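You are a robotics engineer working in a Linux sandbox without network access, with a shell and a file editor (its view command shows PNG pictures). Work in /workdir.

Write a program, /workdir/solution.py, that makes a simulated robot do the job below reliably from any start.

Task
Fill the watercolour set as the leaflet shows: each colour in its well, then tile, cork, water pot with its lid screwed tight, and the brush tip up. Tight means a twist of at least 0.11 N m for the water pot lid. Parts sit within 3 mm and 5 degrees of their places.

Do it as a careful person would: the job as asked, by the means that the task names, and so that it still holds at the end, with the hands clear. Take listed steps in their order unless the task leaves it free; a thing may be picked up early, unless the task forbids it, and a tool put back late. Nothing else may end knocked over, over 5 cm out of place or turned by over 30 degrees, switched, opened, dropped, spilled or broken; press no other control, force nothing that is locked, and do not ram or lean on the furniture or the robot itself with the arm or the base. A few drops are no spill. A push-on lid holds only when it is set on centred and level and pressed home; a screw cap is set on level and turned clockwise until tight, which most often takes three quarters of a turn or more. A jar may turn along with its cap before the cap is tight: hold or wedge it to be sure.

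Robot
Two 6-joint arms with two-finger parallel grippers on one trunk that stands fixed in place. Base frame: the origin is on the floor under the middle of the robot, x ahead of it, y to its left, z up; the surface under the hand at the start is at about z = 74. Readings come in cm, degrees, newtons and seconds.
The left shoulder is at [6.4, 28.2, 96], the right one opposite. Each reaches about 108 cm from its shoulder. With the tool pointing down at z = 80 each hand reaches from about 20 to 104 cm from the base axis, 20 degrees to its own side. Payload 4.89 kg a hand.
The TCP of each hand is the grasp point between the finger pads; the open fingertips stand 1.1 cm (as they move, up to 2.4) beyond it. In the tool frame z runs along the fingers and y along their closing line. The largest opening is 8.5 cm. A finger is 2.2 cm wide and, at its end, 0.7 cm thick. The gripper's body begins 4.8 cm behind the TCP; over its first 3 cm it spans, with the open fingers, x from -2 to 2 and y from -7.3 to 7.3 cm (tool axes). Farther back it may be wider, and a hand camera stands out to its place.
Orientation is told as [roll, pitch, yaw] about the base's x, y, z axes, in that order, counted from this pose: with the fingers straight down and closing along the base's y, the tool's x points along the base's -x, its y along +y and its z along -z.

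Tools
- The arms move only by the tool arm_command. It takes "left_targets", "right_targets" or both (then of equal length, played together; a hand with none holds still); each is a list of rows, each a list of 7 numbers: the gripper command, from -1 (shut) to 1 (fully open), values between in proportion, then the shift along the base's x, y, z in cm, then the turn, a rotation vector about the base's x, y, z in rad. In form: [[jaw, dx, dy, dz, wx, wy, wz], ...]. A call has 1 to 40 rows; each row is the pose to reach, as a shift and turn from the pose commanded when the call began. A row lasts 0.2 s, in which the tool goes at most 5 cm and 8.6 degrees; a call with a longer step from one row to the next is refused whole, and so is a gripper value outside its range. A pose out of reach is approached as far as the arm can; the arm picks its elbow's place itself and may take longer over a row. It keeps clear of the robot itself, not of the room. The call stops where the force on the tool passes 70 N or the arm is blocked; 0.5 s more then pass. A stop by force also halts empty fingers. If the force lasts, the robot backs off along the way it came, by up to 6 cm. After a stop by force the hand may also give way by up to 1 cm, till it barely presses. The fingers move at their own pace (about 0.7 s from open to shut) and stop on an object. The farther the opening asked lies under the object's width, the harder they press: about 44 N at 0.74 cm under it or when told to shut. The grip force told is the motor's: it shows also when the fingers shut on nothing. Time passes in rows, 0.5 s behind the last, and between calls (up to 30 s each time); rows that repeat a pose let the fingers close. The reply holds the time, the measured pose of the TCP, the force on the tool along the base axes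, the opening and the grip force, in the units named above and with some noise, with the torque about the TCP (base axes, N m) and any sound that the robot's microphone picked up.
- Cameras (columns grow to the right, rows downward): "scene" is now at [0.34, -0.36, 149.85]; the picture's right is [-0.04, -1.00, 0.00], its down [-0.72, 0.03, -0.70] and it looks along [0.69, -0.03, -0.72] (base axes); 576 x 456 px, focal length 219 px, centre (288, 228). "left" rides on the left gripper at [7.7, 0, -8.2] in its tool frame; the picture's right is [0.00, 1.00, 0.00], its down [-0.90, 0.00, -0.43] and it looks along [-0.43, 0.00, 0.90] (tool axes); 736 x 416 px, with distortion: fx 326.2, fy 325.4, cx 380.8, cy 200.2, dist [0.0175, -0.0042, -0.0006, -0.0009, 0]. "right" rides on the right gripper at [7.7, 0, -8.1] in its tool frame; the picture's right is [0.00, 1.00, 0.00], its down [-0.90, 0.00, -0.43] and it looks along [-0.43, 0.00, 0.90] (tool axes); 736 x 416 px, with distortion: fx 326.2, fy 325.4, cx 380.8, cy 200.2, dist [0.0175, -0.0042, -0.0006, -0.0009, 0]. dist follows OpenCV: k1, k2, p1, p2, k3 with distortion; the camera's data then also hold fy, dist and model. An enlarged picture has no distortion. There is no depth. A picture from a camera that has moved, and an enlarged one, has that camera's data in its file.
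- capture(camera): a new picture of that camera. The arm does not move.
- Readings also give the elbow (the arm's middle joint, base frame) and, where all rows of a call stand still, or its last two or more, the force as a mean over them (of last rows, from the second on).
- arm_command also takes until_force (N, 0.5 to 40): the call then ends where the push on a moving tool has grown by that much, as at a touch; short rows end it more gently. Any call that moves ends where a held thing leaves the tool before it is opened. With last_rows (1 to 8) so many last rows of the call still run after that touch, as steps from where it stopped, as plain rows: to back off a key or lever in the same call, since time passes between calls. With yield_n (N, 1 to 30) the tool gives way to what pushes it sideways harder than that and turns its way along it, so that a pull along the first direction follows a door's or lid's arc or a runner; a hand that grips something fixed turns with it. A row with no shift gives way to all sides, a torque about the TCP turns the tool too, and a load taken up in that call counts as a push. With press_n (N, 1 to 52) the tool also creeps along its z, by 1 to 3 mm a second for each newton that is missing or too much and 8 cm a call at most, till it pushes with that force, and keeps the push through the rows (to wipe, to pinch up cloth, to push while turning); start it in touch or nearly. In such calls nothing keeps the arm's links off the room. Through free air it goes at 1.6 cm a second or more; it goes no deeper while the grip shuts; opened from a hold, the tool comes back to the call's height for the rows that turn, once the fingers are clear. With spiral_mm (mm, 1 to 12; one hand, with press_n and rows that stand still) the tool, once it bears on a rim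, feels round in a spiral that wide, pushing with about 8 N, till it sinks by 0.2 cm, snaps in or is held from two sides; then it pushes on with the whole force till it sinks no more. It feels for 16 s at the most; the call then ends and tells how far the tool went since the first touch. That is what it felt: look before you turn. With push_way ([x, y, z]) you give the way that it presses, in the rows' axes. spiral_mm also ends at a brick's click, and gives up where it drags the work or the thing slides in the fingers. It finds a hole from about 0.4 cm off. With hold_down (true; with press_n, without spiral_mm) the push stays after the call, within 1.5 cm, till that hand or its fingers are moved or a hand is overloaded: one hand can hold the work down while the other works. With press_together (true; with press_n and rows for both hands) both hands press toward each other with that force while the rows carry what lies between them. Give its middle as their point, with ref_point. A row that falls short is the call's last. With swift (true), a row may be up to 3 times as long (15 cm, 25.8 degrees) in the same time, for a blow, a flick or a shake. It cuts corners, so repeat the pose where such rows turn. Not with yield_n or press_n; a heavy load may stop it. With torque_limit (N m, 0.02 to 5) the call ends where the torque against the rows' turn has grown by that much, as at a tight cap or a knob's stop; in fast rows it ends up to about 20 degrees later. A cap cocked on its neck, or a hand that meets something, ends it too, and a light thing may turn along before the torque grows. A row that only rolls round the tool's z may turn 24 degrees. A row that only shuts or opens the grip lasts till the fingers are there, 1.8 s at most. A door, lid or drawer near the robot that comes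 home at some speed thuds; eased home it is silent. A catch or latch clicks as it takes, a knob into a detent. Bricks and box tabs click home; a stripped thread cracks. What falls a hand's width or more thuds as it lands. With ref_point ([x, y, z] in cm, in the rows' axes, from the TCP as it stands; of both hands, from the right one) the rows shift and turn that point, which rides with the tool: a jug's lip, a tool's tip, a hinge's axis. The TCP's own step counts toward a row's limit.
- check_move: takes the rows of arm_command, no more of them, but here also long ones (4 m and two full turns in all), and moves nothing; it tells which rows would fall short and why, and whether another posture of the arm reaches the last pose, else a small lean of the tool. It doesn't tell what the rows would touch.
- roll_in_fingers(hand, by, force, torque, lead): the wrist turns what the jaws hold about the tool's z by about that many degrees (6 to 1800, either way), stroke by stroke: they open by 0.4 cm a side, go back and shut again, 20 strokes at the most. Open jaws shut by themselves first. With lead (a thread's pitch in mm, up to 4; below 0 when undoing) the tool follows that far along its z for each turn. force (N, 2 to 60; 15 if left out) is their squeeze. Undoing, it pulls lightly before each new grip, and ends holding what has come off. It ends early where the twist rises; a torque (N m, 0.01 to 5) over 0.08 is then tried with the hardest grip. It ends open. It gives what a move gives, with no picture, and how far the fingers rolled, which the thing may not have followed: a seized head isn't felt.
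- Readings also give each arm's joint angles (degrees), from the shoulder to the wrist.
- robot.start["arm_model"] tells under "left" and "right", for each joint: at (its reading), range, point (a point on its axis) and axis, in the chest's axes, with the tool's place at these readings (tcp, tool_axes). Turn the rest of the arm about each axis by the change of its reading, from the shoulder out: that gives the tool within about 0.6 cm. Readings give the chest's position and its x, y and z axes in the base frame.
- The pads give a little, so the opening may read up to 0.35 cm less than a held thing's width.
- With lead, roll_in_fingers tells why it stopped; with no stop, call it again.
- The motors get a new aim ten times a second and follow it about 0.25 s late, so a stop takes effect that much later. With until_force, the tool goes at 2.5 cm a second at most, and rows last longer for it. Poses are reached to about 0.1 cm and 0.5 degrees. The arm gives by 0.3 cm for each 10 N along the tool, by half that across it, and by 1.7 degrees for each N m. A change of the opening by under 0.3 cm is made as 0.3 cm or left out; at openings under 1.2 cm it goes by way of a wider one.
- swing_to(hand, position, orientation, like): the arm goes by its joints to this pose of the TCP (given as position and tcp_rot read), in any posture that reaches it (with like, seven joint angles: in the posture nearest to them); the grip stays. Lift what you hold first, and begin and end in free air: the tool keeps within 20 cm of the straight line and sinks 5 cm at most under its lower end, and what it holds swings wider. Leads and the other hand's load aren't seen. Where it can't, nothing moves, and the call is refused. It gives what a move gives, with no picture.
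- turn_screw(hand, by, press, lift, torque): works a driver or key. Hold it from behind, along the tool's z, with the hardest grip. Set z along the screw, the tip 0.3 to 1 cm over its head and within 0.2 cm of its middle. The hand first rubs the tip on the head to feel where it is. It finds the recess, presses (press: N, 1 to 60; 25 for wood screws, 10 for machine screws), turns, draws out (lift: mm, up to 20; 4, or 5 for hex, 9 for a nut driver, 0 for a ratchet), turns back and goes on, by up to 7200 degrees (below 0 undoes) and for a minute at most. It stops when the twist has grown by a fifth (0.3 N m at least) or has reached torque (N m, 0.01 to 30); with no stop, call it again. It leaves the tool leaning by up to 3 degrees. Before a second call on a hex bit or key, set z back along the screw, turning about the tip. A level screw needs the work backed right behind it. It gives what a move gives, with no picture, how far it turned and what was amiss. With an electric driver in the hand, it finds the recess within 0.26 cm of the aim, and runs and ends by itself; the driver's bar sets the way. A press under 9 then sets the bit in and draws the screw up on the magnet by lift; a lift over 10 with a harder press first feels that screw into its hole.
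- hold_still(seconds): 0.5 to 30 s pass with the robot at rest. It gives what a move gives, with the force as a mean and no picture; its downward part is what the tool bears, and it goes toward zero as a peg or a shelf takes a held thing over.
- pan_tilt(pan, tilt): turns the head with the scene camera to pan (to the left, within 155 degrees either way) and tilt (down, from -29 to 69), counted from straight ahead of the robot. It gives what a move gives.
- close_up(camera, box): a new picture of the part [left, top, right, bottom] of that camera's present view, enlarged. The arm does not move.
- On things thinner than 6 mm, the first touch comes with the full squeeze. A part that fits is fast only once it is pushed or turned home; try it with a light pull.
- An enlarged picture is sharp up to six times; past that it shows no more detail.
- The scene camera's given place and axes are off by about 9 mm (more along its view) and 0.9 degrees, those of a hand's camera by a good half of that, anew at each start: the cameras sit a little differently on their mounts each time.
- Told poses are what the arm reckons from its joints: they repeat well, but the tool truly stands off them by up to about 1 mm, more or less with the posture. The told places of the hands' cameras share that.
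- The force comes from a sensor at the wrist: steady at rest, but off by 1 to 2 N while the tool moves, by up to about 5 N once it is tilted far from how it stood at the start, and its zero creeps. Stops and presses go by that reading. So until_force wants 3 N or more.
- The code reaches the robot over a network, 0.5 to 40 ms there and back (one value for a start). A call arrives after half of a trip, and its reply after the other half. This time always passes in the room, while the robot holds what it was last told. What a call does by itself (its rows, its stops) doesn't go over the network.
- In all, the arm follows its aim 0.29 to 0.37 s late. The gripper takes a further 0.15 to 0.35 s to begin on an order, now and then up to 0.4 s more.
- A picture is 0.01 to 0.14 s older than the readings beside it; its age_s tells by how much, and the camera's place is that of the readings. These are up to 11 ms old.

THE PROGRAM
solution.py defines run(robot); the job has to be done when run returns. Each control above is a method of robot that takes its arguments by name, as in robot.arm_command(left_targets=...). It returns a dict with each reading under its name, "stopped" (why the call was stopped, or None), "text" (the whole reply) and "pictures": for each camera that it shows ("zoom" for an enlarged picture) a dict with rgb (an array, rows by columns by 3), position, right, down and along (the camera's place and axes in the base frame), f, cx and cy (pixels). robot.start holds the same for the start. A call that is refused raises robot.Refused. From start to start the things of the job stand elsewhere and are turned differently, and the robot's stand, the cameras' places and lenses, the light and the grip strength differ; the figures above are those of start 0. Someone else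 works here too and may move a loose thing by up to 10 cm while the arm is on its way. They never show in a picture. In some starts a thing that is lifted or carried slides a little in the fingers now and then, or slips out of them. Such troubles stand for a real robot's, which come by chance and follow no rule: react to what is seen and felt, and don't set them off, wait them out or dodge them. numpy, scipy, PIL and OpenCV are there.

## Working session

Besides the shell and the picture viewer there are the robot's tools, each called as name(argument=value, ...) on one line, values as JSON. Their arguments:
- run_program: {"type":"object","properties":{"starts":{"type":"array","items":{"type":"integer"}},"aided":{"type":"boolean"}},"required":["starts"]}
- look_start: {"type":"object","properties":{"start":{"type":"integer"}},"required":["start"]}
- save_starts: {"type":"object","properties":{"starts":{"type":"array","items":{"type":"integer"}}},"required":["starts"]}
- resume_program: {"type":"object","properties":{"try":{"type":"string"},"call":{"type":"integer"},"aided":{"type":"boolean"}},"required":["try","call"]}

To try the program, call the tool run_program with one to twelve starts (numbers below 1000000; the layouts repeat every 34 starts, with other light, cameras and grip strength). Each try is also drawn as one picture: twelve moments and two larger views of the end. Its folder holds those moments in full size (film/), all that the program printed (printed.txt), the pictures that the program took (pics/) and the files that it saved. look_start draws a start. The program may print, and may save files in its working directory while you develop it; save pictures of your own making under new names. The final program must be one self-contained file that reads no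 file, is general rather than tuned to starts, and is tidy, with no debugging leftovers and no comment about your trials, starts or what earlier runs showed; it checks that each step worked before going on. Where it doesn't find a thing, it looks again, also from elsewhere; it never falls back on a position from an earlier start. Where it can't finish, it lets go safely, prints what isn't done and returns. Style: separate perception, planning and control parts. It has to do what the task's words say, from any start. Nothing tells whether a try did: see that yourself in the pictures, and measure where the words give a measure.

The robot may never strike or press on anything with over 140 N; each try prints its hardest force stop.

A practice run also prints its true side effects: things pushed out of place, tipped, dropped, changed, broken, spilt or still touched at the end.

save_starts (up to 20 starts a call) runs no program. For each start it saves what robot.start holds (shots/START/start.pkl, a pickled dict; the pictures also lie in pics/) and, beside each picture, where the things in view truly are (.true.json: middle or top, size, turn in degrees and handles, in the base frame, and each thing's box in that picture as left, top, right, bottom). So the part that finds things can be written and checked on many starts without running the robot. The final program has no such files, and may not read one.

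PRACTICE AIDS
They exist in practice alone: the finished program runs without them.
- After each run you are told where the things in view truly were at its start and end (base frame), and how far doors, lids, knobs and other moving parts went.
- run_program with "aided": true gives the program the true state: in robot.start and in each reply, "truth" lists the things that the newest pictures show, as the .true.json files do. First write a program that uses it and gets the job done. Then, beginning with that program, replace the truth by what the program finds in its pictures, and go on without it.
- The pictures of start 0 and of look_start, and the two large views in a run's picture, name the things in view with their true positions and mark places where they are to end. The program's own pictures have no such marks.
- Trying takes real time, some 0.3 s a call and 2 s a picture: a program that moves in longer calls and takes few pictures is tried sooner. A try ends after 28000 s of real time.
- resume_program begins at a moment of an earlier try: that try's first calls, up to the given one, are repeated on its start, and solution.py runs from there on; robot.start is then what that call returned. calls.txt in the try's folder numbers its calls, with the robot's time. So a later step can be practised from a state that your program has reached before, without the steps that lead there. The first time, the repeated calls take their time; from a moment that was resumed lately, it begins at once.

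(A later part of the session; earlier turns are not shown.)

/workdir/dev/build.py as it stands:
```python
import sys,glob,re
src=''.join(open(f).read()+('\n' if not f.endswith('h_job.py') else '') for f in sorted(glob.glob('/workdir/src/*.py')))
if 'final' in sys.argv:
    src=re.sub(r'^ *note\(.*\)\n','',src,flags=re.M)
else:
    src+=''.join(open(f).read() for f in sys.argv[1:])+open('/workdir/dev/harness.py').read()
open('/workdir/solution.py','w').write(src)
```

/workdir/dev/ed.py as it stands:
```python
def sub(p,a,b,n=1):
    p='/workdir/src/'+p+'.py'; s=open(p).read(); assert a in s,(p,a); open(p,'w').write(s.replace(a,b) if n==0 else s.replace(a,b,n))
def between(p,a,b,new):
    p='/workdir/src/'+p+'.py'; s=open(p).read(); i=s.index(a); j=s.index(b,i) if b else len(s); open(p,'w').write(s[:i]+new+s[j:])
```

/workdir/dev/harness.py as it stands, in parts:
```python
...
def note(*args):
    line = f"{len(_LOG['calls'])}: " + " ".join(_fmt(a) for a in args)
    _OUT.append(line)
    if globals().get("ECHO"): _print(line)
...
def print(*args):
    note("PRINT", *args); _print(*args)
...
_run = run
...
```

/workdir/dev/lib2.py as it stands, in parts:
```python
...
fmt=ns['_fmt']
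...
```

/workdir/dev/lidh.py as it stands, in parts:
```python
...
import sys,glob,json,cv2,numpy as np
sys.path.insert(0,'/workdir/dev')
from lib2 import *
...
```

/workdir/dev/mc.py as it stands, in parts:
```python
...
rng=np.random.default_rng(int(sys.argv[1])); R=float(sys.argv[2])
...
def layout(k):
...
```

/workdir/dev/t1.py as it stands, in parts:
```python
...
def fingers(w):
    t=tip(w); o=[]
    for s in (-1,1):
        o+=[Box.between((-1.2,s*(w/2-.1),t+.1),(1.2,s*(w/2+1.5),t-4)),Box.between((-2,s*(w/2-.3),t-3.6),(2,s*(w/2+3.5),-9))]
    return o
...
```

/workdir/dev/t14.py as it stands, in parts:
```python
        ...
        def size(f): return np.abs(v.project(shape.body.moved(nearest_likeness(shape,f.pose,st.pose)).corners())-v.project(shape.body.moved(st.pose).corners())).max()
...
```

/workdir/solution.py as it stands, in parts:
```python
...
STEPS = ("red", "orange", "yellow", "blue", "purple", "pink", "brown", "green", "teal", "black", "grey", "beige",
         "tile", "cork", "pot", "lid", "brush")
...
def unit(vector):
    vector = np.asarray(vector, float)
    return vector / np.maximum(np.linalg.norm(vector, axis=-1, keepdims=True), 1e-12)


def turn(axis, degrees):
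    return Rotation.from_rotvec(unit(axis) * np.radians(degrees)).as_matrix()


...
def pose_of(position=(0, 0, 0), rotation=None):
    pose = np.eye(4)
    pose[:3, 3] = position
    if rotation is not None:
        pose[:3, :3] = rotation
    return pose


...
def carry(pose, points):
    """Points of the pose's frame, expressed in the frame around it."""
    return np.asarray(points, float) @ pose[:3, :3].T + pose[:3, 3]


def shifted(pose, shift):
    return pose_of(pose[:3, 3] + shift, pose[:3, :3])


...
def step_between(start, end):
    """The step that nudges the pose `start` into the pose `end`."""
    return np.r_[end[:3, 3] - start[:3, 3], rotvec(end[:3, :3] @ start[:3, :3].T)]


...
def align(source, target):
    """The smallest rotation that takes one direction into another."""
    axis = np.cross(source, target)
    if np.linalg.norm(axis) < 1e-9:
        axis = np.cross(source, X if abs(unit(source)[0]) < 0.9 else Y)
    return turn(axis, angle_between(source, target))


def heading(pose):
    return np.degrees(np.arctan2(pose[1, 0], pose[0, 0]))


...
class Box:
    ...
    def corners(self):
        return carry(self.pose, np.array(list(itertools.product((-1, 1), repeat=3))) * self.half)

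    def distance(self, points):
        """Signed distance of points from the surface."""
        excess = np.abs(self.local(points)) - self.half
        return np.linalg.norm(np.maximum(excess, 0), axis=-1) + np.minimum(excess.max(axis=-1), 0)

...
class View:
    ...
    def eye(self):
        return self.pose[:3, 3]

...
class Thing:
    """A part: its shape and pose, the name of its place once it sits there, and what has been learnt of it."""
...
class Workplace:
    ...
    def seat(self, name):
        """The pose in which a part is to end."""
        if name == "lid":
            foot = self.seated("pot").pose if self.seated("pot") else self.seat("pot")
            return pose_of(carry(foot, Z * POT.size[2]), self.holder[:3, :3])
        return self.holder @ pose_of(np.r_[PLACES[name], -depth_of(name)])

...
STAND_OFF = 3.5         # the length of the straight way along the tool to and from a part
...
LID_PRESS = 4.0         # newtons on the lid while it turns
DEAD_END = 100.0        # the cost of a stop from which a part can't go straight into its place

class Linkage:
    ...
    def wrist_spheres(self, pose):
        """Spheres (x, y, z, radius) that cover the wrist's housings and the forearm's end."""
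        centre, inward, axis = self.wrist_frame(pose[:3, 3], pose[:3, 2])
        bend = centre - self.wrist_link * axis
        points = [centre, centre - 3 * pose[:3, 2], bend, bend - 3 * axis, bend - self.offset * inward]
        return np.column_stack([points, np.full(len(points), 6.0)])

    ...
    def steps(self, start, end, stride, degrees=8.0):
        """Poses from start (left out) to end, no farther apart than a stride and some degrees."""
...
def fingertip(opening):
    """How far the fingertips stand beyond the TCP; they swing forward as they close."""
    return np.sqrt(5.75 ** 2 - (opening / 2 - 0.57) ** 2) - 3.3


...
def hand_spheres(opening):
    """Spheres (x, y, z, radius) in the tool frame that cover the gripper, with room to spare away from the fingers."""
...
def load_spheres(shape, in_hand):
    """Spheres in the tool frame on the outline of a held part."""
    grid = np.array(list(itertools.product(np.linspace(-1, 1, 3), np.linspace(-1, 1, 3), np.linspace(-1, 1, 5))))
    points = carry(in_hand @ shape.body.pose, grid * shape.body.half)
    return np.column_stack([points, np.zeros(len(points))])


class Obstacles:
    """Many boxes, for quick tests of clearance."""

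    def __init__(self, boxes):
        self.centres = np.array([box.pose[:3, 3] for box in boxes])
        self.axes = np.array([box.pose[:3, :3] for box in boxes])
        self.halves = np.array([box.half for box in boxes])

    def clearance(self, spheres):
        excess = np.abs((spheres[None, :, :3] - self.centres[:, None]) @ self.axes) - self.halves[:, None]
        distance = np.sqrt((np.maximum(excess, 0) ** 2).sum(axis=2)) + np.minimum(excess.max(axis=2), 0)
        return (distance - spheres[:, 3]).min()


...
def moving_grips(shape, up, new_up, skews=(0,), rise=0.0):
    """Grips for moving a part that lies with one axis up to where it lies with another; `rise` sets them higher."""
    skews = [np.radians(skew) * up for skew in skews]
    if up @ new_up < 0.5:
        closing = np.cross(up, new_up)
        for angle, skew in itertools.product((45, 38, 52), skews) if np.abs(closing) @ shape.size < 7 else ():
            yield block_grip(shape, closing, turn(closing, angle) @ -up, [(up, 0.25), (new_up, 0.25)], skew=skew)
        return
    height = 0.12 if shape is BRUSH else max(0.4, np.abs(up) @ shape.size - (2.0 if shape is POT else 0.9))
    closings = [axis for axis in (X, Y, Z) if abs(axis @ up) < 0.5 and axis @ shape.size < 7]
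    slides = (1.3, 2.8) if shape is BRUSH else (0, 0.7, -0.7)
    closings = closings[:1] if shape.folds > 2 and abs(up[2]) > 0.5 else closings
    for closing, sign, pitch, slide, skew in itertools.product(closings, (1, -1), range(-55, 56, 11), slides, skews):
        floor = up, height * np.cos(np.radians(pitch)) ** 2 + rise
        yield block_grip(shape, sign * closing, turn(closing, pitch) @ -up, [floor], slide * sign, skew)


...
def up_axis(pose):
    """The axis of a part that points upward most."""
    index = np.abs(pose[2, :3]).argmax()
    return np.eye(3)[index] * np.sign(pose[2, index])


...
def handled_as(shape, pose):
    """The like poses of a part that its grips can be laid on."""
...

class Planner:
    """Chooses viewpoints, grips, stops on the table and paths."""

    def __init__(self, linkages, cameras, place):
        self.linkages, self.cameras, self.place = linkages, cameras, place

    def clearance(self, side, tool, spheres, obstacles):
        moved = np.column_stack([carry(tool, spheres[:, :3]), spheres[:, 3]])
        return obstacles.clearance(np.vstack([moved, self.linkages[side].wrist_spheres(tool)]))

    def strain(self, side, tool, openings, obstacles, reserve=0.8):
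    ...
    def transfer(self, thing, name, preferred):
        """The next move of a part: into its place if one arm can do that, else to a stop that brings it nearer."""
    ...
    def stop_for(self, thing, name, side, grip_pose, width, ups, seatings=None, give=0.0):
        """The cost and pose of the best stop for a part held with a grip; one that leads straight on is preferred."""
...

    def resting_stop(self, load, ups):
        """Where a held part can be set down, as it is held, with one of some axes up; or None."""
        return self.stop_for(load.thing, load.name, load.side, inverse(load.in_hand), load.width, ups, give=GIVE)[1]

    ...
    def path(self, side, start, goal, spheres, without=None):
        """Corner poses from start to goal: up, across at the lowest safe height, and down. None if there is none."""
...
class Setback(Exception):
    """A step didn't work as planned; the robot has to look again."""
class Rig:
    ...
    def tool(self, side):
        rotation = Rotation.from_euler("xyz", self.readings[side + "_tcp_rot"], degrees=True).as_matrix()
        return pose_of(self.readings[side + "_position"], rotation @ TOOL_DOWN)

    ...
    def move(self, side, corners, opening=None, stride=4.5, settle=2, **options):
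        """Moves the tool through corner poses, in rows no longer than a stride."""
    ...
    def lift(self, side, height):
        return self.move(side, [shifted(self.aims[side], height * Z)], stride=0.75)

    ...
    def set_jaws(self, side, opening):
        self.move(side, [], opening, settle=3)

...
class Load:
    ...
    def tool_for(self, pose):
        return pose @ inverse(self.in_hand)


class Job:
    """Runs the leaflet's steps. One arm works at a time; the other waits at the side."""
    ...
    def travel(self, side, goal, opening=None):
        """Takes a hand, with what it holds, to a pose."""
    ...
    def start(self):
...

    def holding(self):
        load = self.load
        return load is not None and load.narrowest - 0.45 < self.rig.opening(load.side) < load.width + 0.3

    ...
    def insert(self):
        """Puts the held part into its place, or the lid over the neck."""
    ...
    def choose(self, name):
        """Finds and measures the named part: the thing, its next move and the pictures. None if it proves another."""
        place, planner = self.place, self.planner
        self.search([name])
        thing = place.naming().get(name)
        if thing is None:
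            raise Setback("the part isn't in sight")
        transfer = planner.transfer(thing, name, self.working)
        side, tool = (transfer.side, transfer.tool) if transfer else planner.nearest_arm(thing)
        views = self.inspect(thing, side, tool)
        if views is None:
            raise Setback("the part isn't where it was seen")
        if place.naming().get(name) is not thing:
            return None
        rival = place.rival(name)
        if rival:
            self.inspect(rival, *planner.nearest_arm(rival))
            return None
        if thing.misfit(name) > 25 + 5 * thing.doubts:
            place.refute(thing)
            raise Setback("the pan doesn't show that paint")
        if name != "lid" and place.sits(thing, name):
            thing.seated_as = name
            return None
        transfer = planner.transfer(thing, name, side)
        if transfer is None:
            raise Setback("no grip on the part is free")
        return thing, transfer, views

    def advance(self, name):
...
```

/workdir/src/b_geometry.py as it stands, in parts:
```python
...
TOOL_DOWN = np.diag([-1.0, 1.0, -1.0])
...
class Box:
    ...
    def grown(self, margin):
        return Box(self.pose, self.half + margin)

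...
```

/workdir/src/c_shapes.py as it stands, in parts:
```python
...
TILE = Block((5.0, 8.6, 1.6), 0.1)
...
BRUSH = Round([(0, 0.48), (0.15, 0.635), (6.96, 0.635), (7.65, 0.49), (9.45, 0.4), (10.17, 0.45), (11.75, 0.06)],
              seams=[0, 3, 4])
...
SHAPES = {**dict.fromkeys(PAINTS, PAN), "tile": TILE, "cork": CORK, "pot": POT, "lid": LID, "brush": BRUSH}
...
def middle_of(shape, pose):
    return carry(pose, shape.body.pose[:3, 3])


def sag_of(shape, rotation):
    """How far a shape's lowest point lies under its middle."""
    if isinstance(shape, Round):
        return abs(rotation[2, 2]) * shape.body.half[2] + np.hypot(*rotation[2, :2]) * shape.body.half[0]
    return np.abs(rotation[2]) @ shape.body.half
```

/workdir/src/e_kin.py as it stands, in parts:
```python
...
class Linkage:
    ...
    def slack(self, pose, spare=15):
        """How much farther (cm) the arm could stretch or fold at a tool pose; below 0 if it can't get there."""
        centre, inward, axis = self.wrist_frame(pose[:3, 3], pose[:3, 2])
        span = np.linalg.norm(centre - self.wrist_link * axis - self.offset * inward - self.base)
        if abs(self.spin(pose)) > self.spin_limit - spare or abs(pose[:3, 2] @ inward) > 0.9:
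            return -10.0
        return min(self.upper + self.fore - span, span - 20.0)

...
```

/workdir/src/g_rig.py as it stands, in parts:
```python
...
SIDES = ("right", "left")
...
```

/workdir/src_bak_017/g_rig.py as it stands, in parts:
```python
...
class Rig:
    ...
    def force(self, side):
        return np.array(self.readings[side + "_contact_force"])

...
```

```bash
cd /workdir && cat src/b_geometry.py; sed -n 150,330p src/d2_detect.py
```

```text
# --------------------------------------------------------------------------------------
# Geometry. Poses are 4 x 4 matrices; lengths are in cm.
# --------------------------------------------------------------------------------------

X, Y, Z = np.eye(3)
TOOL_DOWN = np.diag([-1.0, 1.0, -1.0])


def unit(vector):
    vector = np.asarray(vector, float)
    return vector / np.maximum(np.linalg.norm(vector, axis=-1, keepdims=True), 1e-12)


def turn(axis, degrees):
    return Rotation.from_rotvec(unit(axis) * np.radians(degrees)).as_matrix()


def rotvec(rotation):
    return Rotation.from_matrix(rotation).as_rotvec()


def pose_of(position=(0, 0, 0), rotation=None):
    pose = np.eye(4)
    pose[:3, 3] = position
    if rotation is not None:
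        pose[:3, :3] = rotation
    return pose


def inverse(pose):
    back = pose[:3, :3].T
    return pose_of(-back @ pose[:3, 3], back)


def carry(pose, points):
    """Points of the pose's frame, expressed in the frame around it."""
    return np.asarray(points, float) @ pose[:3, :3].T + pose[:3, 3]


def shifted(pose, shift):
    return pose_of(pose[:3, 3] + shift, pose[:3, :3])


def nudged(pose, step):
    """The pose after a shift (step[:3]) and a turn about its own origin (step[3:])."""
    return pose_of(pose[:3, 3] + step[:3], Rotation.from_rotvec(step[3:]).as_matrix() @ pose[:3, :3])


def step_between(start, end):
    """The step that nudges the pose `start` into the pose `end`."""
    return np.r_[end[:3, 3] - start[:3, 3], rotvec(end[:3, :3] @ start[:3, :3].T)]


def gap_between(start, end):
    """Distance (cm) and angle (degrees) between two poses."""
    step = step_between(start, end)
    return np.linalg.norm(step[:3]), np.degrees(np.linalg.norm(step[3:]))


def angle_between(first, second):
    return np.degrees(np.arccos(np.clip(unit(first) @ unit(second), -1, 1)))


def align(source, target):
    """The smallest rotation that takes one direction into another."""
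    axis = np.cross(source, target)
    if np.linalg.norm(axis) < 1e-9:
        axis = np.cross(source, X if abs(unit(source)[0]) < 0.9 else Y)
    return turn(axis, angle_between(source, target))


def heading(pose):
    return np.degrees(np.arctan2(pose[1, 0], pose[0, 0]))


def levelled(pose, height=None):
    return pose_of(np.r_[pose[:2, 3], height or pose[2, 3]], turn(Z, heading(pose)))


class Box:
    """A solid block: its pose and its half sizes."""

    def __init__(self, pose, half):
        self.pose, self.half = pose, np.asarray(half, float)

    @classmethod
    def between(cls, low, high):
        low, high = np.minimum(low, high), np.maximum(low, high)
        return cls(pose_of((low + high) / 2), (high - low) / 2)

    def moved(self, pose):
        return Box(pose @ self.pose, self.half)

    def grown(self, margin):
        return Box(self.pose, self.half + margin)

    def local(self, points):
        return (points - self.pose[:3, 3]) @ self.pose[:3, :3]

    def corners(self):
        return carry(self.pose, np.array(list(itertools.product((-1, 1), repeat=3))) * self.half)

    def distance(self, points):
        """Signed distance of points from the surface."""
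        excess = np.abs(self.local(points)) - self.half
        return np.linalg.norm(np.maximum(excess, 0), axis=-1) + np.minimum(excess.max(axis=-1), 0)

    def hides(self, eye, points):
        """Which of the points lie behind the block as seen from the eye."""
        start = self.local(eye)
        way = self.local(points) - start
        way[np.abs(way) < 1e-9] = 1e-9
        first, second = (-self.half - start) / way, (self.half - start) / way
        enter, leave = np.minimum(first, second).max(axis=1), np.maximum(first, second).min(axis=1)
        return (enter < leave) & (enter < 0.999) & (leave > 0)
    """The pose of a pan that fills the same space the other way up."""
    return pose @ pose_of(Z * PAN.size[2], turn(X, 180))


def painted_bottom(view, shape, pose):
    """Whether what is taken for the upturned bottom of a pan is plainly darker than its rim, as only paint is."""
    shares = paint_of(view, overturned(pose)) if shape is PAN and pose[2, 2] < -0.7 else None
    return shares is not None and shares.mean() < 0.8


def colours_agree(view, shape, pose):
    """Whether the picture shows the shape's own colours at that pose."""
    if shape is BRUSH:
        return True
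    for like in likenesses(shape, pose)[:4]:
        for face in shape.faces:
            colour = face_colour(view, face, like)
            if colour is None or (shape is PAN and face is shape.faces[0]):
                continue
            red, green, blue = colour + 0.02
            side = (like @ face.frame)[2, 2] < 0.7
            if shape is LID:
                agrees = blue > 1.25 * red and blue > 1.15 * green
            elif shape is CORK:
                agrees = red > (1.6 if side else 1.9) * blue and red > 1.1 * green
            elif shape is POT:
                agrees = red < (1.3 if side else 1.12) * green and 0.6 * green < blue < 1.3 * green
            else:
                agrees = max(red, green, blue) < (1.9 if side else 1.35) * min(red, green, blue)
                agrees &= side or colour.mean() > 0.6 * brightness_around(view, shape, pose)
            if not agrees:
                return False
    return True


class Sighting:
    """A shape seen at a pose, and how well the picture bears that out."""

    def __init__(self, shape, fit):
        self.shape, self.pose, self.support = shape, fit.pose, fit.support
        self.middle = middle_of(shape, fit.pose)
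        self.score = fit.support + 0.15 * (fit.pose[2, 2] > 0.75 or shape is BRUSH)


def overlap(first, second):
    """Whether two things (with shape and pose) would stand in one another."""
    return any(one.shape.body.moved(one.pose).distance(middle_of(other.shape, other.pose)) < 0.5
               for one, other in ((first, second), (second, first)))


def shows_seated(view, pixel, box):
    """Whether a pixel looks at a box that stands in a well."""
    return box.hides(view.eye, view.at_height([pixel], box.pose[2, 3] - box.half[2] + WELL_DEPTH))[0]


def detect(view, shapes, ground, screens=(), seated=()):
    """The parts that a picture shows, apart from those whose boxes are given as seated.

    `ground` gives the height under a point, or None outside the workplace.
    """
    patches = [patch for patch in even_patches(view, ground)
               if not any(shows_seated(view, patch[0], box) for box in seated)]
    sightings = []
    for shape in shapes:
        guesses = poses_for_brush(view, ground) if shape is BRUSH else (
            pose for patch in patches for pose in poses_for_patch(view, shape, patch, ground))
        for guess in guesses:
            if not colours_agree(view, shape, guess) or rough_support(view, shape, guess) < 0.55:
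                continue
            fit = fit_pose(shape, guess, [view], 0.35, leeway(0.7, 6.0, spin=10.0, rise=0.3), screens)
            if painted_bottom(view, shape, fit.pose):
                fit.pose = overturned(fit.pose)
            whole = view.inside(shape.body.moved(fit.pose).corners(), margin=-10).all()
            resting = fit.pose[2, 2] > 0.82 or np.abs(fit.pose[2, :3]).max() > 0.93 or shape is BRUSH
            if fit.support > 0.55 and whole and resting and colours_agree(view, shape, fit.pose):
                sightings.append(Sighting(shape, fit))
    kept = []
    for sighting in sorted(sightings, key=lambda sighting: -sighting.score):
        if not any(overlap(sighting, other) for other in kept):
            kept.append(sighting)
    return kept


def measure_part(shape, pose, views, ground, screens):
    """The fit that best explains several close views of a part that lies near a pose."""
    guesses = [pose]
    for view in views:
        guesses += [sighting.pose for sighting in detect(view, [shape], ground, screens)
                    if np.linalg.norm(sighting.middle - middle_of(shape, pose)) < 2.5]
    if shape is PAN and pose[2, 2] < 0.7:
        guesses += [overturned(guess) for guess in guesses]
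    sightings = [Sighting(shape, fit_pose(shape, guess, views, 0.5, screens=screens)) for guess in guesses]
    enough = all if shape is PAN else any
    sightings = [one for one in sightings if enough(colours_agree(view, shape, one.pose) for view in views)
                 and not all(painted_bottom(view, shape, one.pose) for view in views)]
    if not sightings:
        return Fit(pose)
    pose = fit_pose(shape, max(sightings, key=lambda one: one.score).pose, views, 0.15, screens=screens).pose
    # The arm's postures disagree by about a millimetre, so each view is judged after a small refit of its own.
    refits = [fit_pose(shape, pose, [view], 0.15, leeway(0.05, 0.3), screens) for view in views]
    return Fit(pose, [share for refit in refits for share in refit.supports])


def rough_support(view, shape, pose):
    """The share of a shape's edge points that have an edge of the picture somewhere near."""
    edges = view.edges_of(shape, pose)
    if len(edges.points) < 20:
        return 0.0
    return Matches(view, edges, max(2.0, 0.3 * view.scale(edges.points[0]))).weights.mean()


def paint_of(view, pose):
    """A pan's paint colour as a share of the white of the rim right beside it, or None if it doesn't show."""
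    rim = PAN.rim.moved(pose)
    rim = rim.only(view.inside(rim.points)).past(view.eye, view.screens + [PAN.cake.moved(pose)])
    if len(rim.points) < 10 or unit(view.eye - pose[:3, 3]) @ pose[:3, 2] < 0.25:
        return None
    across = view.sample(view.project(rim.points[:, None] + np.linspace(-0.07, 0.07, 5)[:, None] * rim.bright[:, None]))
    whites = across[np.arange(len(across)), across.sum(axis=2).argmax(axis=1)]
    paints = view.sample(view.project(rim.points - 0.33 * rim.bright + 2 * PAN.cake.half[2] * pose[:3, 2]), 1.0)
    shares = paints / np.maximum(whites, 0.05)
    darker = np.argsort(shares.sum(axis=1))[len(shares) // 6:len(shares) // 2 + 1]
    return np.median(shares[darker], axis=0)


def paint_misfits(colour, gain_spread):
    """For each paint, how badly it explains a colour, allowing for the light's strength and for glare."""
    gains = np.exp(np.linspace(-3, 3, 25) * gain_spread)[:, None, None, None]
    glares = np.linspace(0, 0.55, 12)[:, None, None]
    shown = gains * (np.array(list(PAINTS.values())) ** 2.2 + glares ** 2.2) ** (1 / 2.2)
    misfit = (((shown - colour) / 0.05) ** 2).sum(axis=-1)
    misfit += (np.log(gains[..., 0]) / gain_spread) ** 2 + (glares[..., 0] / 0.2) ** 2
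    return misfit.min(axis=(0, 1))


def find_clutter(view, board):
    """Boxes around big coloured things that lie on the table beside the board, such as a cloth."""
    centre = board[:3, 3] * (1, 1, 0) + Z * (TABLE_HEIGHT + 1.0)
    image, seen, points = plan_view(view, centre, (18, 64), 2)
    table = carry(board, [(x, y, -BOARD_SIZE[2]) for x in range(-30, -17, 2) for y in range(-30, 31, 2)])
    image = image / np.median(view.sample(view.project(table), 2.4), axis=0)
    beside = np.abs(carry(inverse(board), points)[..., 1]) > BOARD_SIZE[1] / 2 + 1
    coloured = (image.max(axis=2) > 1.7 * image.min(axis=2) + 0.05) & seen & beside
    coloured = cv2.morphologyEx(coloured.astype(np.uint8), cv2.MORPH_OPEN, np.ones((9, 9), np.uint8))
    boxes = []
    for outline in cv2.findContours(coloured, cv2.RETR_EXTERNAL, cv2.CHAIN_APPROX_SIMPLE)[0]:
        if cv2.contourArea(outline) > 250:
            border = points[outline[:, 0, 1], outline[:, 0, 0]]
            boxes.append(Box.between(border.min(axis=0) + (2, 2, -1), border.max(axis=0) + (-2, -2, 5)))
    return boxes


def holder_as_told(view, centre, half, headings):
    """A fit of the holder by a camera that isn't calibrated yet, to which it may seem higher or lower than it is."""
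    for share in (0, 0.04, -0.04, 0.08, -0.08):
        rough = find_slab(view, HOLDER, centre + share * (view.eye - centre) * Z, half, headings)
        fit = fit_pose(HOLDER, rough.pose, [view], 0.15, leeway(2.0, 3.0))
        if fit.support > 0.6:
            break
    return fit


def calibrate(views, fits, guess):
    """The holder's pose and each camera's mount, from fits of the holder made with the cameras' told poses."""
    cameras = sorted({view.camera for view in views})
    weights = [np.linalg.cholesky(np.linalg.inv(np.linalg.inv(fit.information) + np.linalg.inv(leeway(0.04, 0.06)))).T
               for fit in fits]
    spreads = [np.repeat([0.9, 0.016] if camera == "scene" else [0.5, 0.009], 3) for camera in cameras]

    def unpack(values):
        mounts = {camera: nudged(np.eye(4), step) for camera, step in zip(cameras, values[4:].reshape(-1, 6))}
        return nudged(guess, np.r_[values[:3], 0, 0, values[3]]), mounts

    def errors(values):
        holder, mounts = unpack(values)
        seen = [weight @ step_between(fit.pose, view.told @ inverse(mounts[view.camera]) @ inverse(view.told) @ holder)
                for view, fit, weight in zip(views, fits, weights)]
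        height = holder[2, 3] - HOLDER_TOP
        return np.r_[np.concatenate(seen), values[4:] / np.concatenate(spreads), height / 0.04]

    return unpack(least_squares(errors, np.zeros(4 + 6 * len(cameras)), loss="soft_l1", f_scale=2.0, x_scale="jac").x)
```

```bash
cd /workdir && cp solution.py dev/solution_023.txt && cat > /tmp/e1.py <<'E'
import sys; sys.path.insert(0,'/workdir/dev')
from ed import *
sub('e_kin','''DEAD_END = 100.0 ''','''DRAG_PRESS = 5.0        # newtons on a part while the shut fingers drag it
DEAD_END = 100.0 ''')
sub('f_plan','slides = (1.3, 2.8) if shape is BRUSH','slides = (1.3, 2.8, 4.3) if shape is BRUSH')
sub('f_plan','''class Obstacles:
''','''def outline_spheres(shape, pose):
    """Spheres that follow a lying part's outline closely."""
    if shape is not BRUSH:
        return load_spheres(shape, pose)
    along = np.linspace(shape.body.half[0], shape.size[2], 20)
    return np.column_stack([carry(pose, np.outer(along, Z)), np.interp(along, *np.transpose(shape.profile))])


def moved_spheres(spheres, pose):
    return np.column_stack([carry(pose, spheres[:, :3]), spheres[:, 3]])


class Obstacles:
''')
sub('f_plan','''        moved = np.column_stack([carry(tool, spheres[:, :3]), spheres[:, 3]])
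        return obstacles.clearance(np.vstack([moved, self.linkages[side].wrist_spheres(tool)]))
''','''        return obstacles.clearance(np.vstack([moved_spheres(spheres, tool), self.linkages[side].wrist_spheres(tool)]))
''')
sub('f_plan','''class Planner:
''','''def finger_room(shape, pose, obstacles):
    """The most room that the open hand finds round a part when it comes from straight above."""
    up = up_axis(pose)
    return max(obstacles.clearance(moved_spheres(hand_spheres(grip.span + 1.1), pose @ grip.pose))
               for grip in moving_grips(shape, up, up) if grip.pose[:3, 2] @ up < -0.99)


class Drag:
    """A stroke of the shut fingers on top of a part: the tool's first and last poses, and where the part goes.

    A round part rolls under the fingertips, so they go twice as far as it does and have to start farther back.
    """

    def __init__(self, side, shape, pose, way, rolls, facing):
        slip = way if rolls else np.zeros(3)
        top = carry(pose, Z * 4.0) + Z * shape.body.half[0] if shape is BRUSH else (
            middle_of(shape, pose) + Z * sag_of(shape, pose[:3, :3]))
        along = facing * unit(way)
        self.side, self.outcome = side, shifted(pose, way)
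        self.first = pose_of(top + 0.9 * unit(way) - slip + Z * fingertip(0),
                             np.column_stack([along, np.cross(-Z, along), -Z]))
        self.last = shifted(self.first, way + slip)


class Planner:
''')
sub('f_plan','''    def resting_stop(self, load, ups):
''','''    def ways_out(self, thing):
        """The shifts that a part is free to make on its ground and that give it more room for the fingers.

        Each comes with its merit, and with whether the part rolls that way.
        """
        shape, pose = thing.shape, handled_as(thing.shape, thing.pose)[0]
        foot = middle_of(shape, pose) - Z * sag_of(shape, pose[:3, :3])
        boxes, outline = self.place.obstacles(without=thing), outline_spheres(shape, pose)
        standing = Obstacles([box for box in boxes if box.corners()[:, 2].max() > foot[2] + 0.3])
        tightest, room = min(standing.clearance(outline), 0) - 0.1, finger_room(shape, pose, standing)
        lying = isinstance(shape, Round) and up_axis(pose)[2] == 0
        for azimuth in range(0, 360, 90 if lying else 30):
            direction = turn(Z, azimuth) @ (unit(pose[:3, 2] * (1, 1, 0)) if lying else X)
            rolls = lying and azimuth % 180 > 0
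            for length in np.arange(0.35, 1.8 if rolls else 14, 0.35):
                way = length * direction
                borne = min(box.distance(foot + way) for box in boxes) < 0.4
                if not borne or standing.clearance(moved_spheres(outline, pose_of(way))) < tightest:
                    break
                gain = min(finger_room(shape, shifted(pose, way), standing), 0.6) - room
                if gain > 0.15:
                    yield gain - 0.02 * length, way, rolls

    def drag(self, thing):
        """The best stroke to draw a hemmed-in part toward the open, or None."""
        obstacles = Obstacles(self.place.obstacles(without=thing))
        for _, way, rolls in sorted(self.ways_out(thing), key=lambda option: -option[0]):
            options = []
            for side, facing in itertools.product(self.linkages, (1, -1)):
                drag = Drag(side, thing.shape, thing.pose, way, rolls, facing)
                tools = [drag.first] + self.linkages[side].steps(drag.first, drag.last, 1.0)
                options.append((max(self.strain(side, tool, (0.0,), obstacles) for tool in tools), drag))
            strain, drag = min(options, key=lambda option: option[0])
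            if np.isfinite(strain):
                return drag
        return None

    def resting_stop(self, load, ups):
''')
sub('h_job','''    def holding(self):
''','''    def draw_out(self, thing):
        """Draws a part that has no room for the fingers toward the open, with the shut fingers on its top."""
        rig, drag = self.rig, self.planner.drag(thing)
        if drag is None:
            raise Setback("no grip on the part is free")
        note("drag", thing, drag.side, drag.first, step_between(drag.first, drag.last))
        rig.set_jaws(drag.side, 0.0)
        self.travel(drag.side, shifted(drag.first, 1.5 * Z))
        touched = rig.move(drag.side, [shifted(drag.first, -0.6 * Z)], stride=0.15, settle=1, until_force=4.0)
        note("touch", touched, step_between(drag.first, rig.tool(drag.side)), rig.force(drag.side))
        if not touched or rig.tool(drag.side)[2, 3] > drag.first[2, 3] + 0.4:
            raise Setback("the fingertips don't meet the part's top")
        goal = shifted(rig.aims[drag.side], (drag.last - drag.first)[:3, 3])
        rig.move(drag.side, [goal], stride=0.35, press_n=DRAG_PRESS)
        note("dragged", step_between(drag.last, rig.tool(drag.side)), rig.force(drag.side))
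        rig.lift(drag.side, STAND_OFF)
        thing.pose = drag.outcome

    def holding(self):
''')
sub('h_job','''        if transfer is None:
            raise Setback("no grip on the part is free")
''','''        if transfer is None:
            self.draw_out(thing)
            return None
''')
sub('h_job','''"""Finds and measures the named part: the thing, its next move and the pictures. None if it proves another."""''',
 '''"""Finds and measures the named part: the thing, its next move and the pictures. None if it isn't ready yet."""''')
E
python3 /tmp/e1.py && sed -n 125,152p src/c_shapes.py && cat > dev/mc2.py <<'E'
"brush / tile dropped near or on the filled holder: how many have a plan (drags simulated ideally)"
from mc import *
what,N=sys.argv[3],int(sys.argv[4])
def run(place,pl,th,name):
    drags=0
    for hop in range(8):
        tr=pl.transfer(th,name,None)
        if tr is None:
            d=pl.drag(th)
            if d is None: return 'FAIL',drags,hop
            th.pose=d.outcome; drags+=1; continue
        if tr.up is None: return 'ok',drags,hop
        th.pose=pl.stop_for(th,name,tr.side,tr.grip.pose,tr.grip.width,[tr.up])[1]
    return 'LOOP',drags,hop
import collections; C=collections.Counter()
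for i in range(N):
    k=int(rng.integers(34)); place,pl,names=layout(k); name='tile' if what=='tile' else 'brush'
    place.things=[]
    for n in STEPS[:STEPS.index(name)]:
        t=Thing(SHAPES[n],place.seat(n),1); t.seated_as=n; place.things.append(t)
    th=Thing(SHAPES[name],np.eye(4),1); place.things.append(th)
    H=pose_of(place.holder[:3,3],place.board[:3,:3])
    while True:
        if what=='wall':
            a=rng.uniform(-15,15)+rng.choice([0,180]); loc=(9.5+rng.uniform(.6,2.6),rng.uniform(-10,6),-2.2+.635)
        elif what=='groove':
            if rng.random()<.5: a=rng.uniform(-2,2)+rng.choice([0,180]); loc=(rng.choice([3.6,-2.1])+rng.uniform(-.2,.2),rng.uniform(-9,4),.635)
            else: a=rng.uniform(-2,2)+rng.choice([90,270]); loc=(rng.uniform(1,6),rng.choice([-8.8,-4.4,0,4.4])+rng.uniform(-.2,.2),.635)
            if place.holder[0,0]<0: continue
        if what=='tile':
            a=rng.uniform(-15,15); s=rng.choice([-1,1])
            loc,a=((rng.uniform(-7,7),s*(14.5+rng.uniform(2.5,4.2)),-2.2),a+90) if rng.random()<.6 else ((9.5+rng.uniform(2.5,4),rng.uniform(-12,12),-2.2),a)
            th.pose=H@pose_of(loc,turn(Z,a))
        else: th.pose=(place.holder if what=='groove' else H)@pose_of(loc,turn(Z,a)@align(Z,Y))@pose_of(-Z*5.9)
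        if Obstacles(place.obstacles(th)).clearance(outline_spheres(th.shape,th.pose))>-.01: break
    t0=time.time(); r=run(place,pl,th,name); C[r[0],min(r[1],3)]+=1
    if r[0]!='ok': print(k,r,np.round(loc,2),round(a),round(time.time()-t0),flush=True)
print(what,sorted(C.items()))
E
cd dev && (timeout 550 python3 mc2.py 1 0 wall 40 > /tmp/w.txt 2>&1 & (timeout 270 python3 mc2.py 1 0 groove 25; timeout 270 python3 mc2.py 1 0 tile 25) > /tmp/g.txt 2>&1; wait); cat /tmp/w.txt /tmp/g.txt
```

```text
        shown = [super().edges(eye).past(eye, [self.cake])]
        rise = Z * (self.height - self.size[2])
        for out, foot, line in self.cake_sides if eye[2] > self.height else ():
            sight = unit(eye - foot)
            outward = out - sight * (sight @ out)
            lift = rise + bevelled(foot + rise, np.array([out, Z]), 0.05, eye) if sight @ out < 0 else 0
            shown.append(Edges(line.points + lift, line.tangents, line.bright + outward))
        return Edges.join(shown)


class Round:
    """A part turned about its z axis. `profile` lists (z, radius); `seams` are the entries where its shade changes."""

    folds = 24

    def __init__(self, profile, seams):
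        self.profile, self.seams = np.array(profile, float), seams
        self.height, width = self.profile[-1, 0], 2 * self.profile[:, 1].max()
        self.size = np.array([width, width, self.height])
        self.body = Box(pose_of(Z * self.height / 2), self.size / 2)
        self.rings = [Edges.circle(Z * z, radius, min(0.25, radius / 4)) for z, radius in self.profile]
        self.boxes = [Box(pose_of(Z * (z0 + z1) / 2, turn(Z, angle)), (0.97 * radius, 0.42 * radius, (z1 - z0) / 2))
                      for (z0, r0), (z1, r1) in zip(self.profile, self.profile[1:])
                      for radius in [max(r0, r1)] for angle in (0, 45, 90, 135)]
        self.faces = [Face(Z * self.height, Z, X, (width, width), oval=True)]
        rises = np.diff(self.profile, axis=0)
        self.normals = np.vstack([(0, -1), unit(rises * (1, -1)), (0, 1)])

26 ('FAIL', 0, 0) [11.16 -2.65 -1.57] 166 7
26 ('FAIL', 0, 0) [10.85 -4.93 -1.57] 170 7
6 ('FAIL', 0, 0) [10.36 -3.98 -1.57] 6 8
wall [(('FAIL', 0), 3), (('ok', 0), 29), (('ok', 1), 8)]
groove [(('ok', 0), 24), (('ok', 1), 1)]
tile [(('ok', 0), 17), (('ok', 1), 8)]
```

```bash
cd /workdir/dev && cat > t40.py <<'E'
from mc import *
for k,loc,a in ((26,(11.16,-2.65,-1.565),166),(26,(10.85,-4.93,-1.565),170),(6,(10.36,-3.98,-1.565),6),(10,(10.14,-3,-1.565),0),(10,(10.14,-3,-1.565),180)):
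    place,pl,names=layout(k); place.things=[]
    for n in STEPS[:-1]:
        t=Thing(SHAPES[n],place.seat(n),1); t.seated_as=n; place.things.append(t)
    H=pose_of(place.holder[:3,3],place.board[:3,:3])
    th=Thing(BRUSH,H@pose_of(loc,turn(Z,a)@align(Z,Y))@pose_of(-Z*5.9),1); place.things.append(th)
    boxes=place.obstacles(th); st=Obstacles([b for b in boxes if b.corners()[:,2].max()>75.2]); ob=Obstacles(boxes)
    print(k,fmt(th),'room',finger_room(BRUSH,handled_as(BRUSH,th.pose)[0],st),'tight',st.clearance(outline_spheres(BRUSH,th.pose)))
    for g,way,rolls in sorted(pl.ways_out(th),key=lambda o:-o[0])[:6]:
        d=Drag('right',BRUSH,th.pose,way,rolls,1)
        print('  ',round(g,2),way.round(2),rolls,[round(pl.clearance('right',Drag('right',BRUSH,th.pose,way,rolls,f).first,hand_spheres(0.),ob),2) for f in (1,-1)],round(pl.linkages['right'].slack(d.first),1))
    print('  drag',pl.drag(th) and fmt(step_between(pl.drag(th).first,pl.drag(th).last)))
E
python3 t40.py 1 0
```

```text
26 brush(90.77,-9.63,75.53 h166 t90) room -0.8026163297079252 tight 0.1790080602391162
   1.24 [ 1.7  -0.42  0.  ] True [np.float64(0.04), np.float64(0.04)] 1.3
   1.17 [ 2.79 11.21  0.  ] False [np.float64(0.91), np.float64(0.91)] 0.0
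   1.16 [ 2.88 11.55  0.  ] False [np.float64(0.91), np.float64(0.91)] 0.0
   1.16 [ 2.96 11.89  0.  ] False [np.float64(0.91), np.float64(0.91)] 0.0
   1.15 [ 3.05 12.23  0.  ] False [np.float64(0.91), np.float64(0.91)] 0.0
   1.14 [ 3.13 12.57  0.  ] False [np.float64(0.91), np.float64(0.91)] 0.0
  drag None
26 brush(90.45,-11.91,75.53 h170 t90) room -0.8026163297079252 tight 0.18852906016433102
   1.13 [ 2.37 13.44  0.  ] False [np.float64(0.42), np.float64(0.42)] 1.3
   1.04 [ 1.72 -0.3   0.  ] True [np.float64(-0.37), np.float64(-0.37)] 2.5
   1.01 [ 2.31 13.1   0.  ] False [np.float64(0.42), np.float64(0.42)] 1.3
   0.8 [1.64 9.31 0.  ] False [np.float64(0.42), np.float64(0.42)] 1.3
   0.75 [ 1.88 10.69  0.  ] False [np.float64(0.42), np.float64(0.42)] 1.3
   0.75 [1.58 8.96 0.  ] False [np.float64(0.42), np.float64(0.42)] 1.3
  drag None
6 brush(79.96,-21.00,75.53 h6 t90) room -0.8026163297079252 tight -0.0058912793032611654
   1.13 [  1.43 -13.58   0.  ] False [np.float64(-0.24), np.float64(-0.24)] 16.1
   1.09 [  1.39 -13.23   0.  ] False [np.float64(-0.24), np.float64(-0.24)] 16.1
   0.75 [  1.35 -12.88   0.  ] False [np.float64(-0.24), np.float64(-0.24)] 16.1
   0.57 [1.74 0.18 0.  ] True [np.float64(-0.96), np.float64(-0.96)] -10.0
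   0.51 [  1.32 -12.53   0.  ] False [np.float64(-0.24), np.float64(-0.24)] 16.1
   0.48 [  1.28 -12.18   0.  ] False [np.float64(-0.24), np.float64(-0.24)] 16.1
  drag None
10 brush(89.74,-20.02,75.53 h0 t90) room -0.8026163297079252 tight 0.0050000000000005596
   0.62 [ 1.75 -0.    0.  ] True [np.float64(-0.98), np.float64(-0.98)] -10.0
   0.3 [ -0.   -13.65   0.  ] False [np.float64(-0.38), np.float64(-0.38)] 6.5
   0.28 [ 1.4 -0.   0. ] True [np.float64(-0.96), np.float64(-0.96)] -10.0
   -0.04 [ -0.  -13.3   0. ] False [np.float64(-0.38), np.float64(-0.38)] 6.5
  drag None
10 brush(89.74,-19.98,75.53 h180 t90) room -0.8026163297079252 tight 0.0050000000000005596
   1.22 [-0.  -9.1  0. ] False [np.float64(-0.38), np.float64(-0.38)] 5.6
   1.21 [-0.   -9.45  0.  ] False [np.float64(-0.38), np.float64(-0.38)] 5.6
   1.21 [-0.  -9.8  0. ] False [np.float64(-0.38), np.float64(-0.38)] 5.6
   1.2 [ -0.   -10.15   0.  ] False [np.float64(-0.38), np.float64(-0.38)] 5.6
   1.19 [ -0.  -10.5   0. ] False [np.float64(-0.38), np.float64(-0.38)] 5.6
   1.19 [ -0.   -10.85   0.  ] False [np.float64(-0.38), np.float64(-0.38)] 5.6
  drag None
```

```bash
cd /workdir && cat > /tmp/e2.py <<'E'
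import sys; sys.path.insert(0,'/workdir/dev')
from ed import *
between('f_plan','class Drag:','class Planner:','''class Drag:
    """A stroke of the shut fingers on top of a part: the tool's first and last poses, and where the part goes.

    A round part rolls under the fingertips: they go twice as far as it does, and end with their rear edge on it.
    """

    def __init__(self, side, thing, way, rolls, facing, lean):
        shape, pose, along = thing.shape, thing.pose, facing * unit(way)
        if shape is BRUSH:
            top = carry(pose, Z * 4.0) + Z * shape.body.half[0]
        else:
            top = middle_of(shape, pose) + Z * sag_of(shape, pose[:3, :3])
        rotation = np.column_stack([along, np.cross(-Z, along), -Z]) @ turn(Y, lean)
        tips = top + (1.1 * unit(way) - way if rolls else 0)
        self.side, self.outcome = side, shifted(pose, way)
        self.first = pose_of(tips - fingertip(0) * rotation[:, 2], rotation)
        self.last = shifted(self.first, 2 * way if rolls else way)


''')
between('f_plan','    def ways_out(self, thing):','    def resting_stop(','''    def ways_out(self, thing):
        """The ways that a part is free to go on its ground to where the fingers have more room, the best first.

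        Each is given as its direction, its length and whether the part rolls along it.
        """
        shape, pose = thing.shape, handled_as(thing.shape, thing.pose)[0]
        foot = middle_of(shape, pose) - Z * sag_of(shape, pose[:3, :3])
        boxes, outline = self.place.obstacles(without=thing), outline_spheres(shape, pose)
        standing = Obstacles([box for box in boxes if box.corners()[:, 2].max() > foot[2] + 0.3])
        tightest, room = min(standing.clearance(outline), 0) - 0.1, finger_room(shape, pose, standing)
        lying, ways = isinstance(shape, Round) and up_axis(pose)[2] == 0, []
        for azimuth in range(0, 360, 90 if lying else 30):
            direction, gains = turn(Z, azimuth) @ (unit(pose[:3, 2] * (1, 1, 0)) if lying else X), {}
            for length in np.arange(0.4, 12, 0.4):
                way = length * direction
                borne = min(box.distance(foot + way) for box in boxes) < 0.4
                if not borne or standing.clearance(moved_spheres(outline, pose_of(way))) < tightest:
                    break
                gains[length] = min(finger_room(shape, shifted(pose, way), standing), 0.6) - room - 0.04 * length
            if max(gains.values(), default=0) > 0.1:
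                ways.append((max(gains.values()), direction, max(gains, key=gains.get), lying and azimuth % 180 > 0))
        return [way[1:] for way in sorted(ways, key=lambda way: -way[0])]

    def drag(self, thing):
        """The best stroke to draw a hemmed-in part toward the open, as long as the hand has room for; or None."""
        obstacles = Obstacles([box.grown(0.15) for box in self.place.obstacles(without=thing)])

        def strain(drag):
            tools = [drag.first] + self.linkages[drag.side].steps(drag.first, drag.last, 1.0)
            return max(self.strain(drag.side, tool, (0.0,), obstacles) for tool in tools)

        for direction, length, rolls in self.ways_out(thing):
            for stroke in np.arange(min(length, 2.0), 0.3, -0.2) if rolls else (length,):
                best = min((Drag(side, thing, stroke * direction, rolls, facing, lean) for side, facing, lean
                            in itertools.product(self.linkages, (1, -1), (0, 10, -10))), key=strain)
                if np.isfinite(strain(best)):
                    return best
        return None

''')
sub('h_job','rig.tool(drag.side)[2, 3] > drag.first[2, 3] + 0.4','rig.tool(drag.side)[2, 3] > drag.first[2, 3] + 0.5')
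sub('h_job','rig.move(drag.side, [goal], stride=0.35, press_n=DRAG_PRESS)','rig.move(drag.side, [goal], stride=0.35, press_n=DRAG_PRESS, push_way=[0.0, 0.0, -1.0])')
E
python3 /tmp/e2.py && cd dev && sed -i "s/loc=(9.5+rng.uniform(.6,2.6)/loc=(9.5+.6+2*rng.random()**2/; s/a=rng.uniform(-15,15)+rng.choice(\[0,180\]); loc=(9.5/a=rng.uniform(-15,15)*rng.random()+rng.choice([0,180]); loc=(9.5/" mc2.py && (timeout 560 python3 mc2.py 1 0 wall 30 > /tmp/w.txt 2>&1 & (timeout 270 python3 mc2.py 2 0 groove 25; timeout 290 python3 mc2.py 2 0 tile 25) > /tmp/g.txt 2>&1; wait); cat /tmp/w.txt /tmp/g.txt
```

```text
wall [(('ok', 0), 22), (('ok', 1), 7), (('ok', 2), 1)]
30 ('FAIL', 0, 0) [13.11 11.35 -2.2 ] 2 3
tile [(('FAIL', 0), 1), (('ok', 0), 18), (('ok', 1), 6)]
```

```bash
cd /workdir/dev && sed -i "s/k=int(rng.integers(34)); place/k=int(rng.choice([j for j in range(34) if j!=20])); place/; /if place.holder\[0,0\]<0: continue/d" mc2.py && cat > t41.py <<'E'
from mc import *
for k,loc,a in ((30,(13.11,11.35,-2.2),2),):
    place,pl,names=layout(k); place.things=[]
    for n in STEPS[:12]:
        t=Thing(SHAPES[n],place.seat(n),1); t.seated_as=n; place.things.append(t)
    H=pose_of(place.holder[:3,3],place.board[:3,:3])
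    th=Thing(TILE,H@pose_of(loc,turn(Z,a)),1); place.things.append(th)
    boxes=place.obstacles(th); st=Obstacles([b for b in boxes if b.corners()[:,2].max()>75.2]); ob=Obstacles(boxes)
    print(k,fmt(th),'room',finger_room(TILE,th.pose,st))
    for w in pl.ways_out(th): print(fmt(w))
    print([round(pl.linkages[s].slack(pose_of(th.pose[:3,3]+Z*3,TOOL_DOWN)),1) for s in SIDES])
E
python3 t41.py 1 0; (timeout 500 python3 mc2.py 2 0 groove 30 > /tmp/g.txt 2>&1 & timeout 500 python3 mc2.py 5 0 wall 40 > /tmp/w.txt 2>&1; wait); cat /tmp/g.txt /tmp/w.txt
```

```text
30 tile(92.71,4.35,75.70 h2 t0) room -0.7212678644751607
[[1.00 0.00 0.00] 1.60 False]
[[0.87 0.50 0.00] 1.60 False]
[[0.87 -0.50 0.00] 1.60 False]
[[0.50 0.87 0.00] 2.80 False]
[[0.00 1.00 0.00] 4.40 False]
[[0.50 -0.87 0.00] 2.40 False]
[np.float64(-5.9), np.float64(-2.1)]
18 ('FAIL', 0, 0) [-2.29 -5.14  0.64] 2 11
15 ('FAIL', 0, 0) [-2.15 -2.19  0.64] 178 12
27 ('FAIL', 0, 0) [-1.97 -1.89  0.64] 180 11
17 ('FAIL', 0, 0) [-2.11 -4.38  0.64] 2 11
25 ('FAIL', 0, 0) [-2.23 -7.    0.64] 2 10
groove [(('FAIL', 0), 5), (('ok', 0), 24), (('ok', 1), 1)]
wall [(('ok', 0), 22), (('ok', 1), 17), (('ok', 2), 1)]
```

```bash
cd /workdir && cat > /tmp/e3.py <<'E'
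import sys; sys.path.insert(0,'/workdir/dev')
from ed import *
between('f_plan','class Drag:','class Planner:','''class Drag:
    """A stroke of the shut fingers on top of a part: the tool's first and last poses, and where the part goes."""

    def __init__(self, side, tips, rotation, stroke, outcome):
        self.side, self.outcome = side, outcome
        self.first = pose_of(tips - fingertip(0) * rotation[:, 2], rotation)
        self.last = shifted(self.first, stroke)


def drags(thing, sides, way, rolls):
    """The strokes that would shift a part by a way.

    Where it rolls, the fingertips go twice as far as it does, and end with their rear edge on it.
    """
    shape, pose, direction = thing.shape, thing.pose, unit(way)
    if shape is BRUSH:
        top = carry(pose, Z * 4.0) + Z * shape.body.half[0]
    else:
        top = middle_of(shape, pose) + Z * sag_of(shape, pose[:3, :3])
    for side, spin, lean in itertools.product(sides, range(0, 360, 180 if rolls else 90), (0, 10, -10)):
        level = turn(Z, spin) @ np.column_stack([direction, np.cross(-Z, direction), -Z])
        for offset in [1.1 * direction - way] if rolls else np.outer((0, 0.7, -0.7), level[:, 0]):
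            yield Drag(side, top + offset, level @ turn(Y, lean), 2 * way if rolls else way, shifted(pose, way))


''')
sub('f_plan','''                best = min((Drag(side, thing, stroke * direction, rolls, facing, lean) for side, facing, lean
                            in itertools.product(self.linkages, (1, -1), (0, 10, -10))), key=strain)
''','''                best = min(drags(thing, self.linkages, stroke * direction, rolls), key=strain)
''')
E
python3 /tmp/e3.py && cd dev && (timeout 550 python3 mc2.py 2 0 groove 30 > /tmp/g.txt 2>&1 & timeout 550 python3 mc2.py 6 0 tile 40 > /tmp/w.txt 2>&1; wait); cat /tmp/g.txt /tmp/w.txt
```

```text
groove [(('ok', 0), 24), (('ok', 1), 6)]
0 ('FAIL', 1, 1) [12.89  5.94 -2.2 ] 3 6
tile [(('FAIL', 1), 1), (('ok', 0), 30), (('ok', 1), 9)]
```

```bash
cd /workdir && cat > dev/x6.py <<'E'

# stress test: let go of the tile and the brush where they are hemmed in
MAX_CALLS = 1500
ATTEMPTS = 40
def experiment(robot):
    rng = np.random.default_rng(int(abs(robot.start["left_position"][0]) * 100))
    todo = dict(tile=[(rng.uniform(-4, 4), rng.choice([-1, 1]) * 17.2, 0.5, 90)],
                brush=[(10.25, rng.uniform(-6, 2), 1.7, 0), (3.6, rng.uniform(-6, 0), 1.7, 0), (-2.15, rng.uniform(-3, 3), 3.0, 0)])
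    plain = Job.insert
    def insert(self):
        load = self.load
        if not todo.get(load.name):
            return plain(self)
        x, y, z, a = todo[load.name].pop(0)
        H = pose_of(self.place.holder[:3, 3], turn(Z, heading(self.place.board)))
        now = self.rig.tool(load.side) @ load.in_hand
        options = []
        for flip in (0, 180):
            if load.shape is BRUSH:
                rot = align(now[:3, 2] * (1, 1, 0), H[:3, :3] @ turn(Z, flip) @ Y) @ now[:3, :3]
                pose = pose_of(carry(H, (x, y, z)), rot) @ pose_of(-Z * 5.9)
            else:
                pose = H @ pose_of((x, y, z), turn(Z, a + flip))
            tool = load.tool_for(pose)
            link = self.planner.linkages[load.side]
            options.append((abs(link.spin(tool)) + 1000 * (link.slack(tool) < 1), tool))
        tool = min(options, key=lambda o: o[0])[1]
        obstacles = Obstacles(self.place.obstacles(load.thing))
        while self.planner.clearance(load.side, tool, hand_spheres(load.width + 0.8), obstacles) < 0.15:
            tool = shifted(tool, 0.1 * Z)
        self.travel(load.side, tool)
        note("PRINT", "DROP", load.name, x, y, (tool @ load.in_hand)[2, 3] - H[2, 3])
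        self.rig.set_jaws(load.side, load.width + 0.8)
        self.rig.lift(load.side, 4)
        raise Setback("dropped on purpose")
    Job.insert = insert
    _run(robot)
E
python3 dev/build.py dev/x6.py && python3 -m py_compile solution.py && echo ok
```

```text
ok
```

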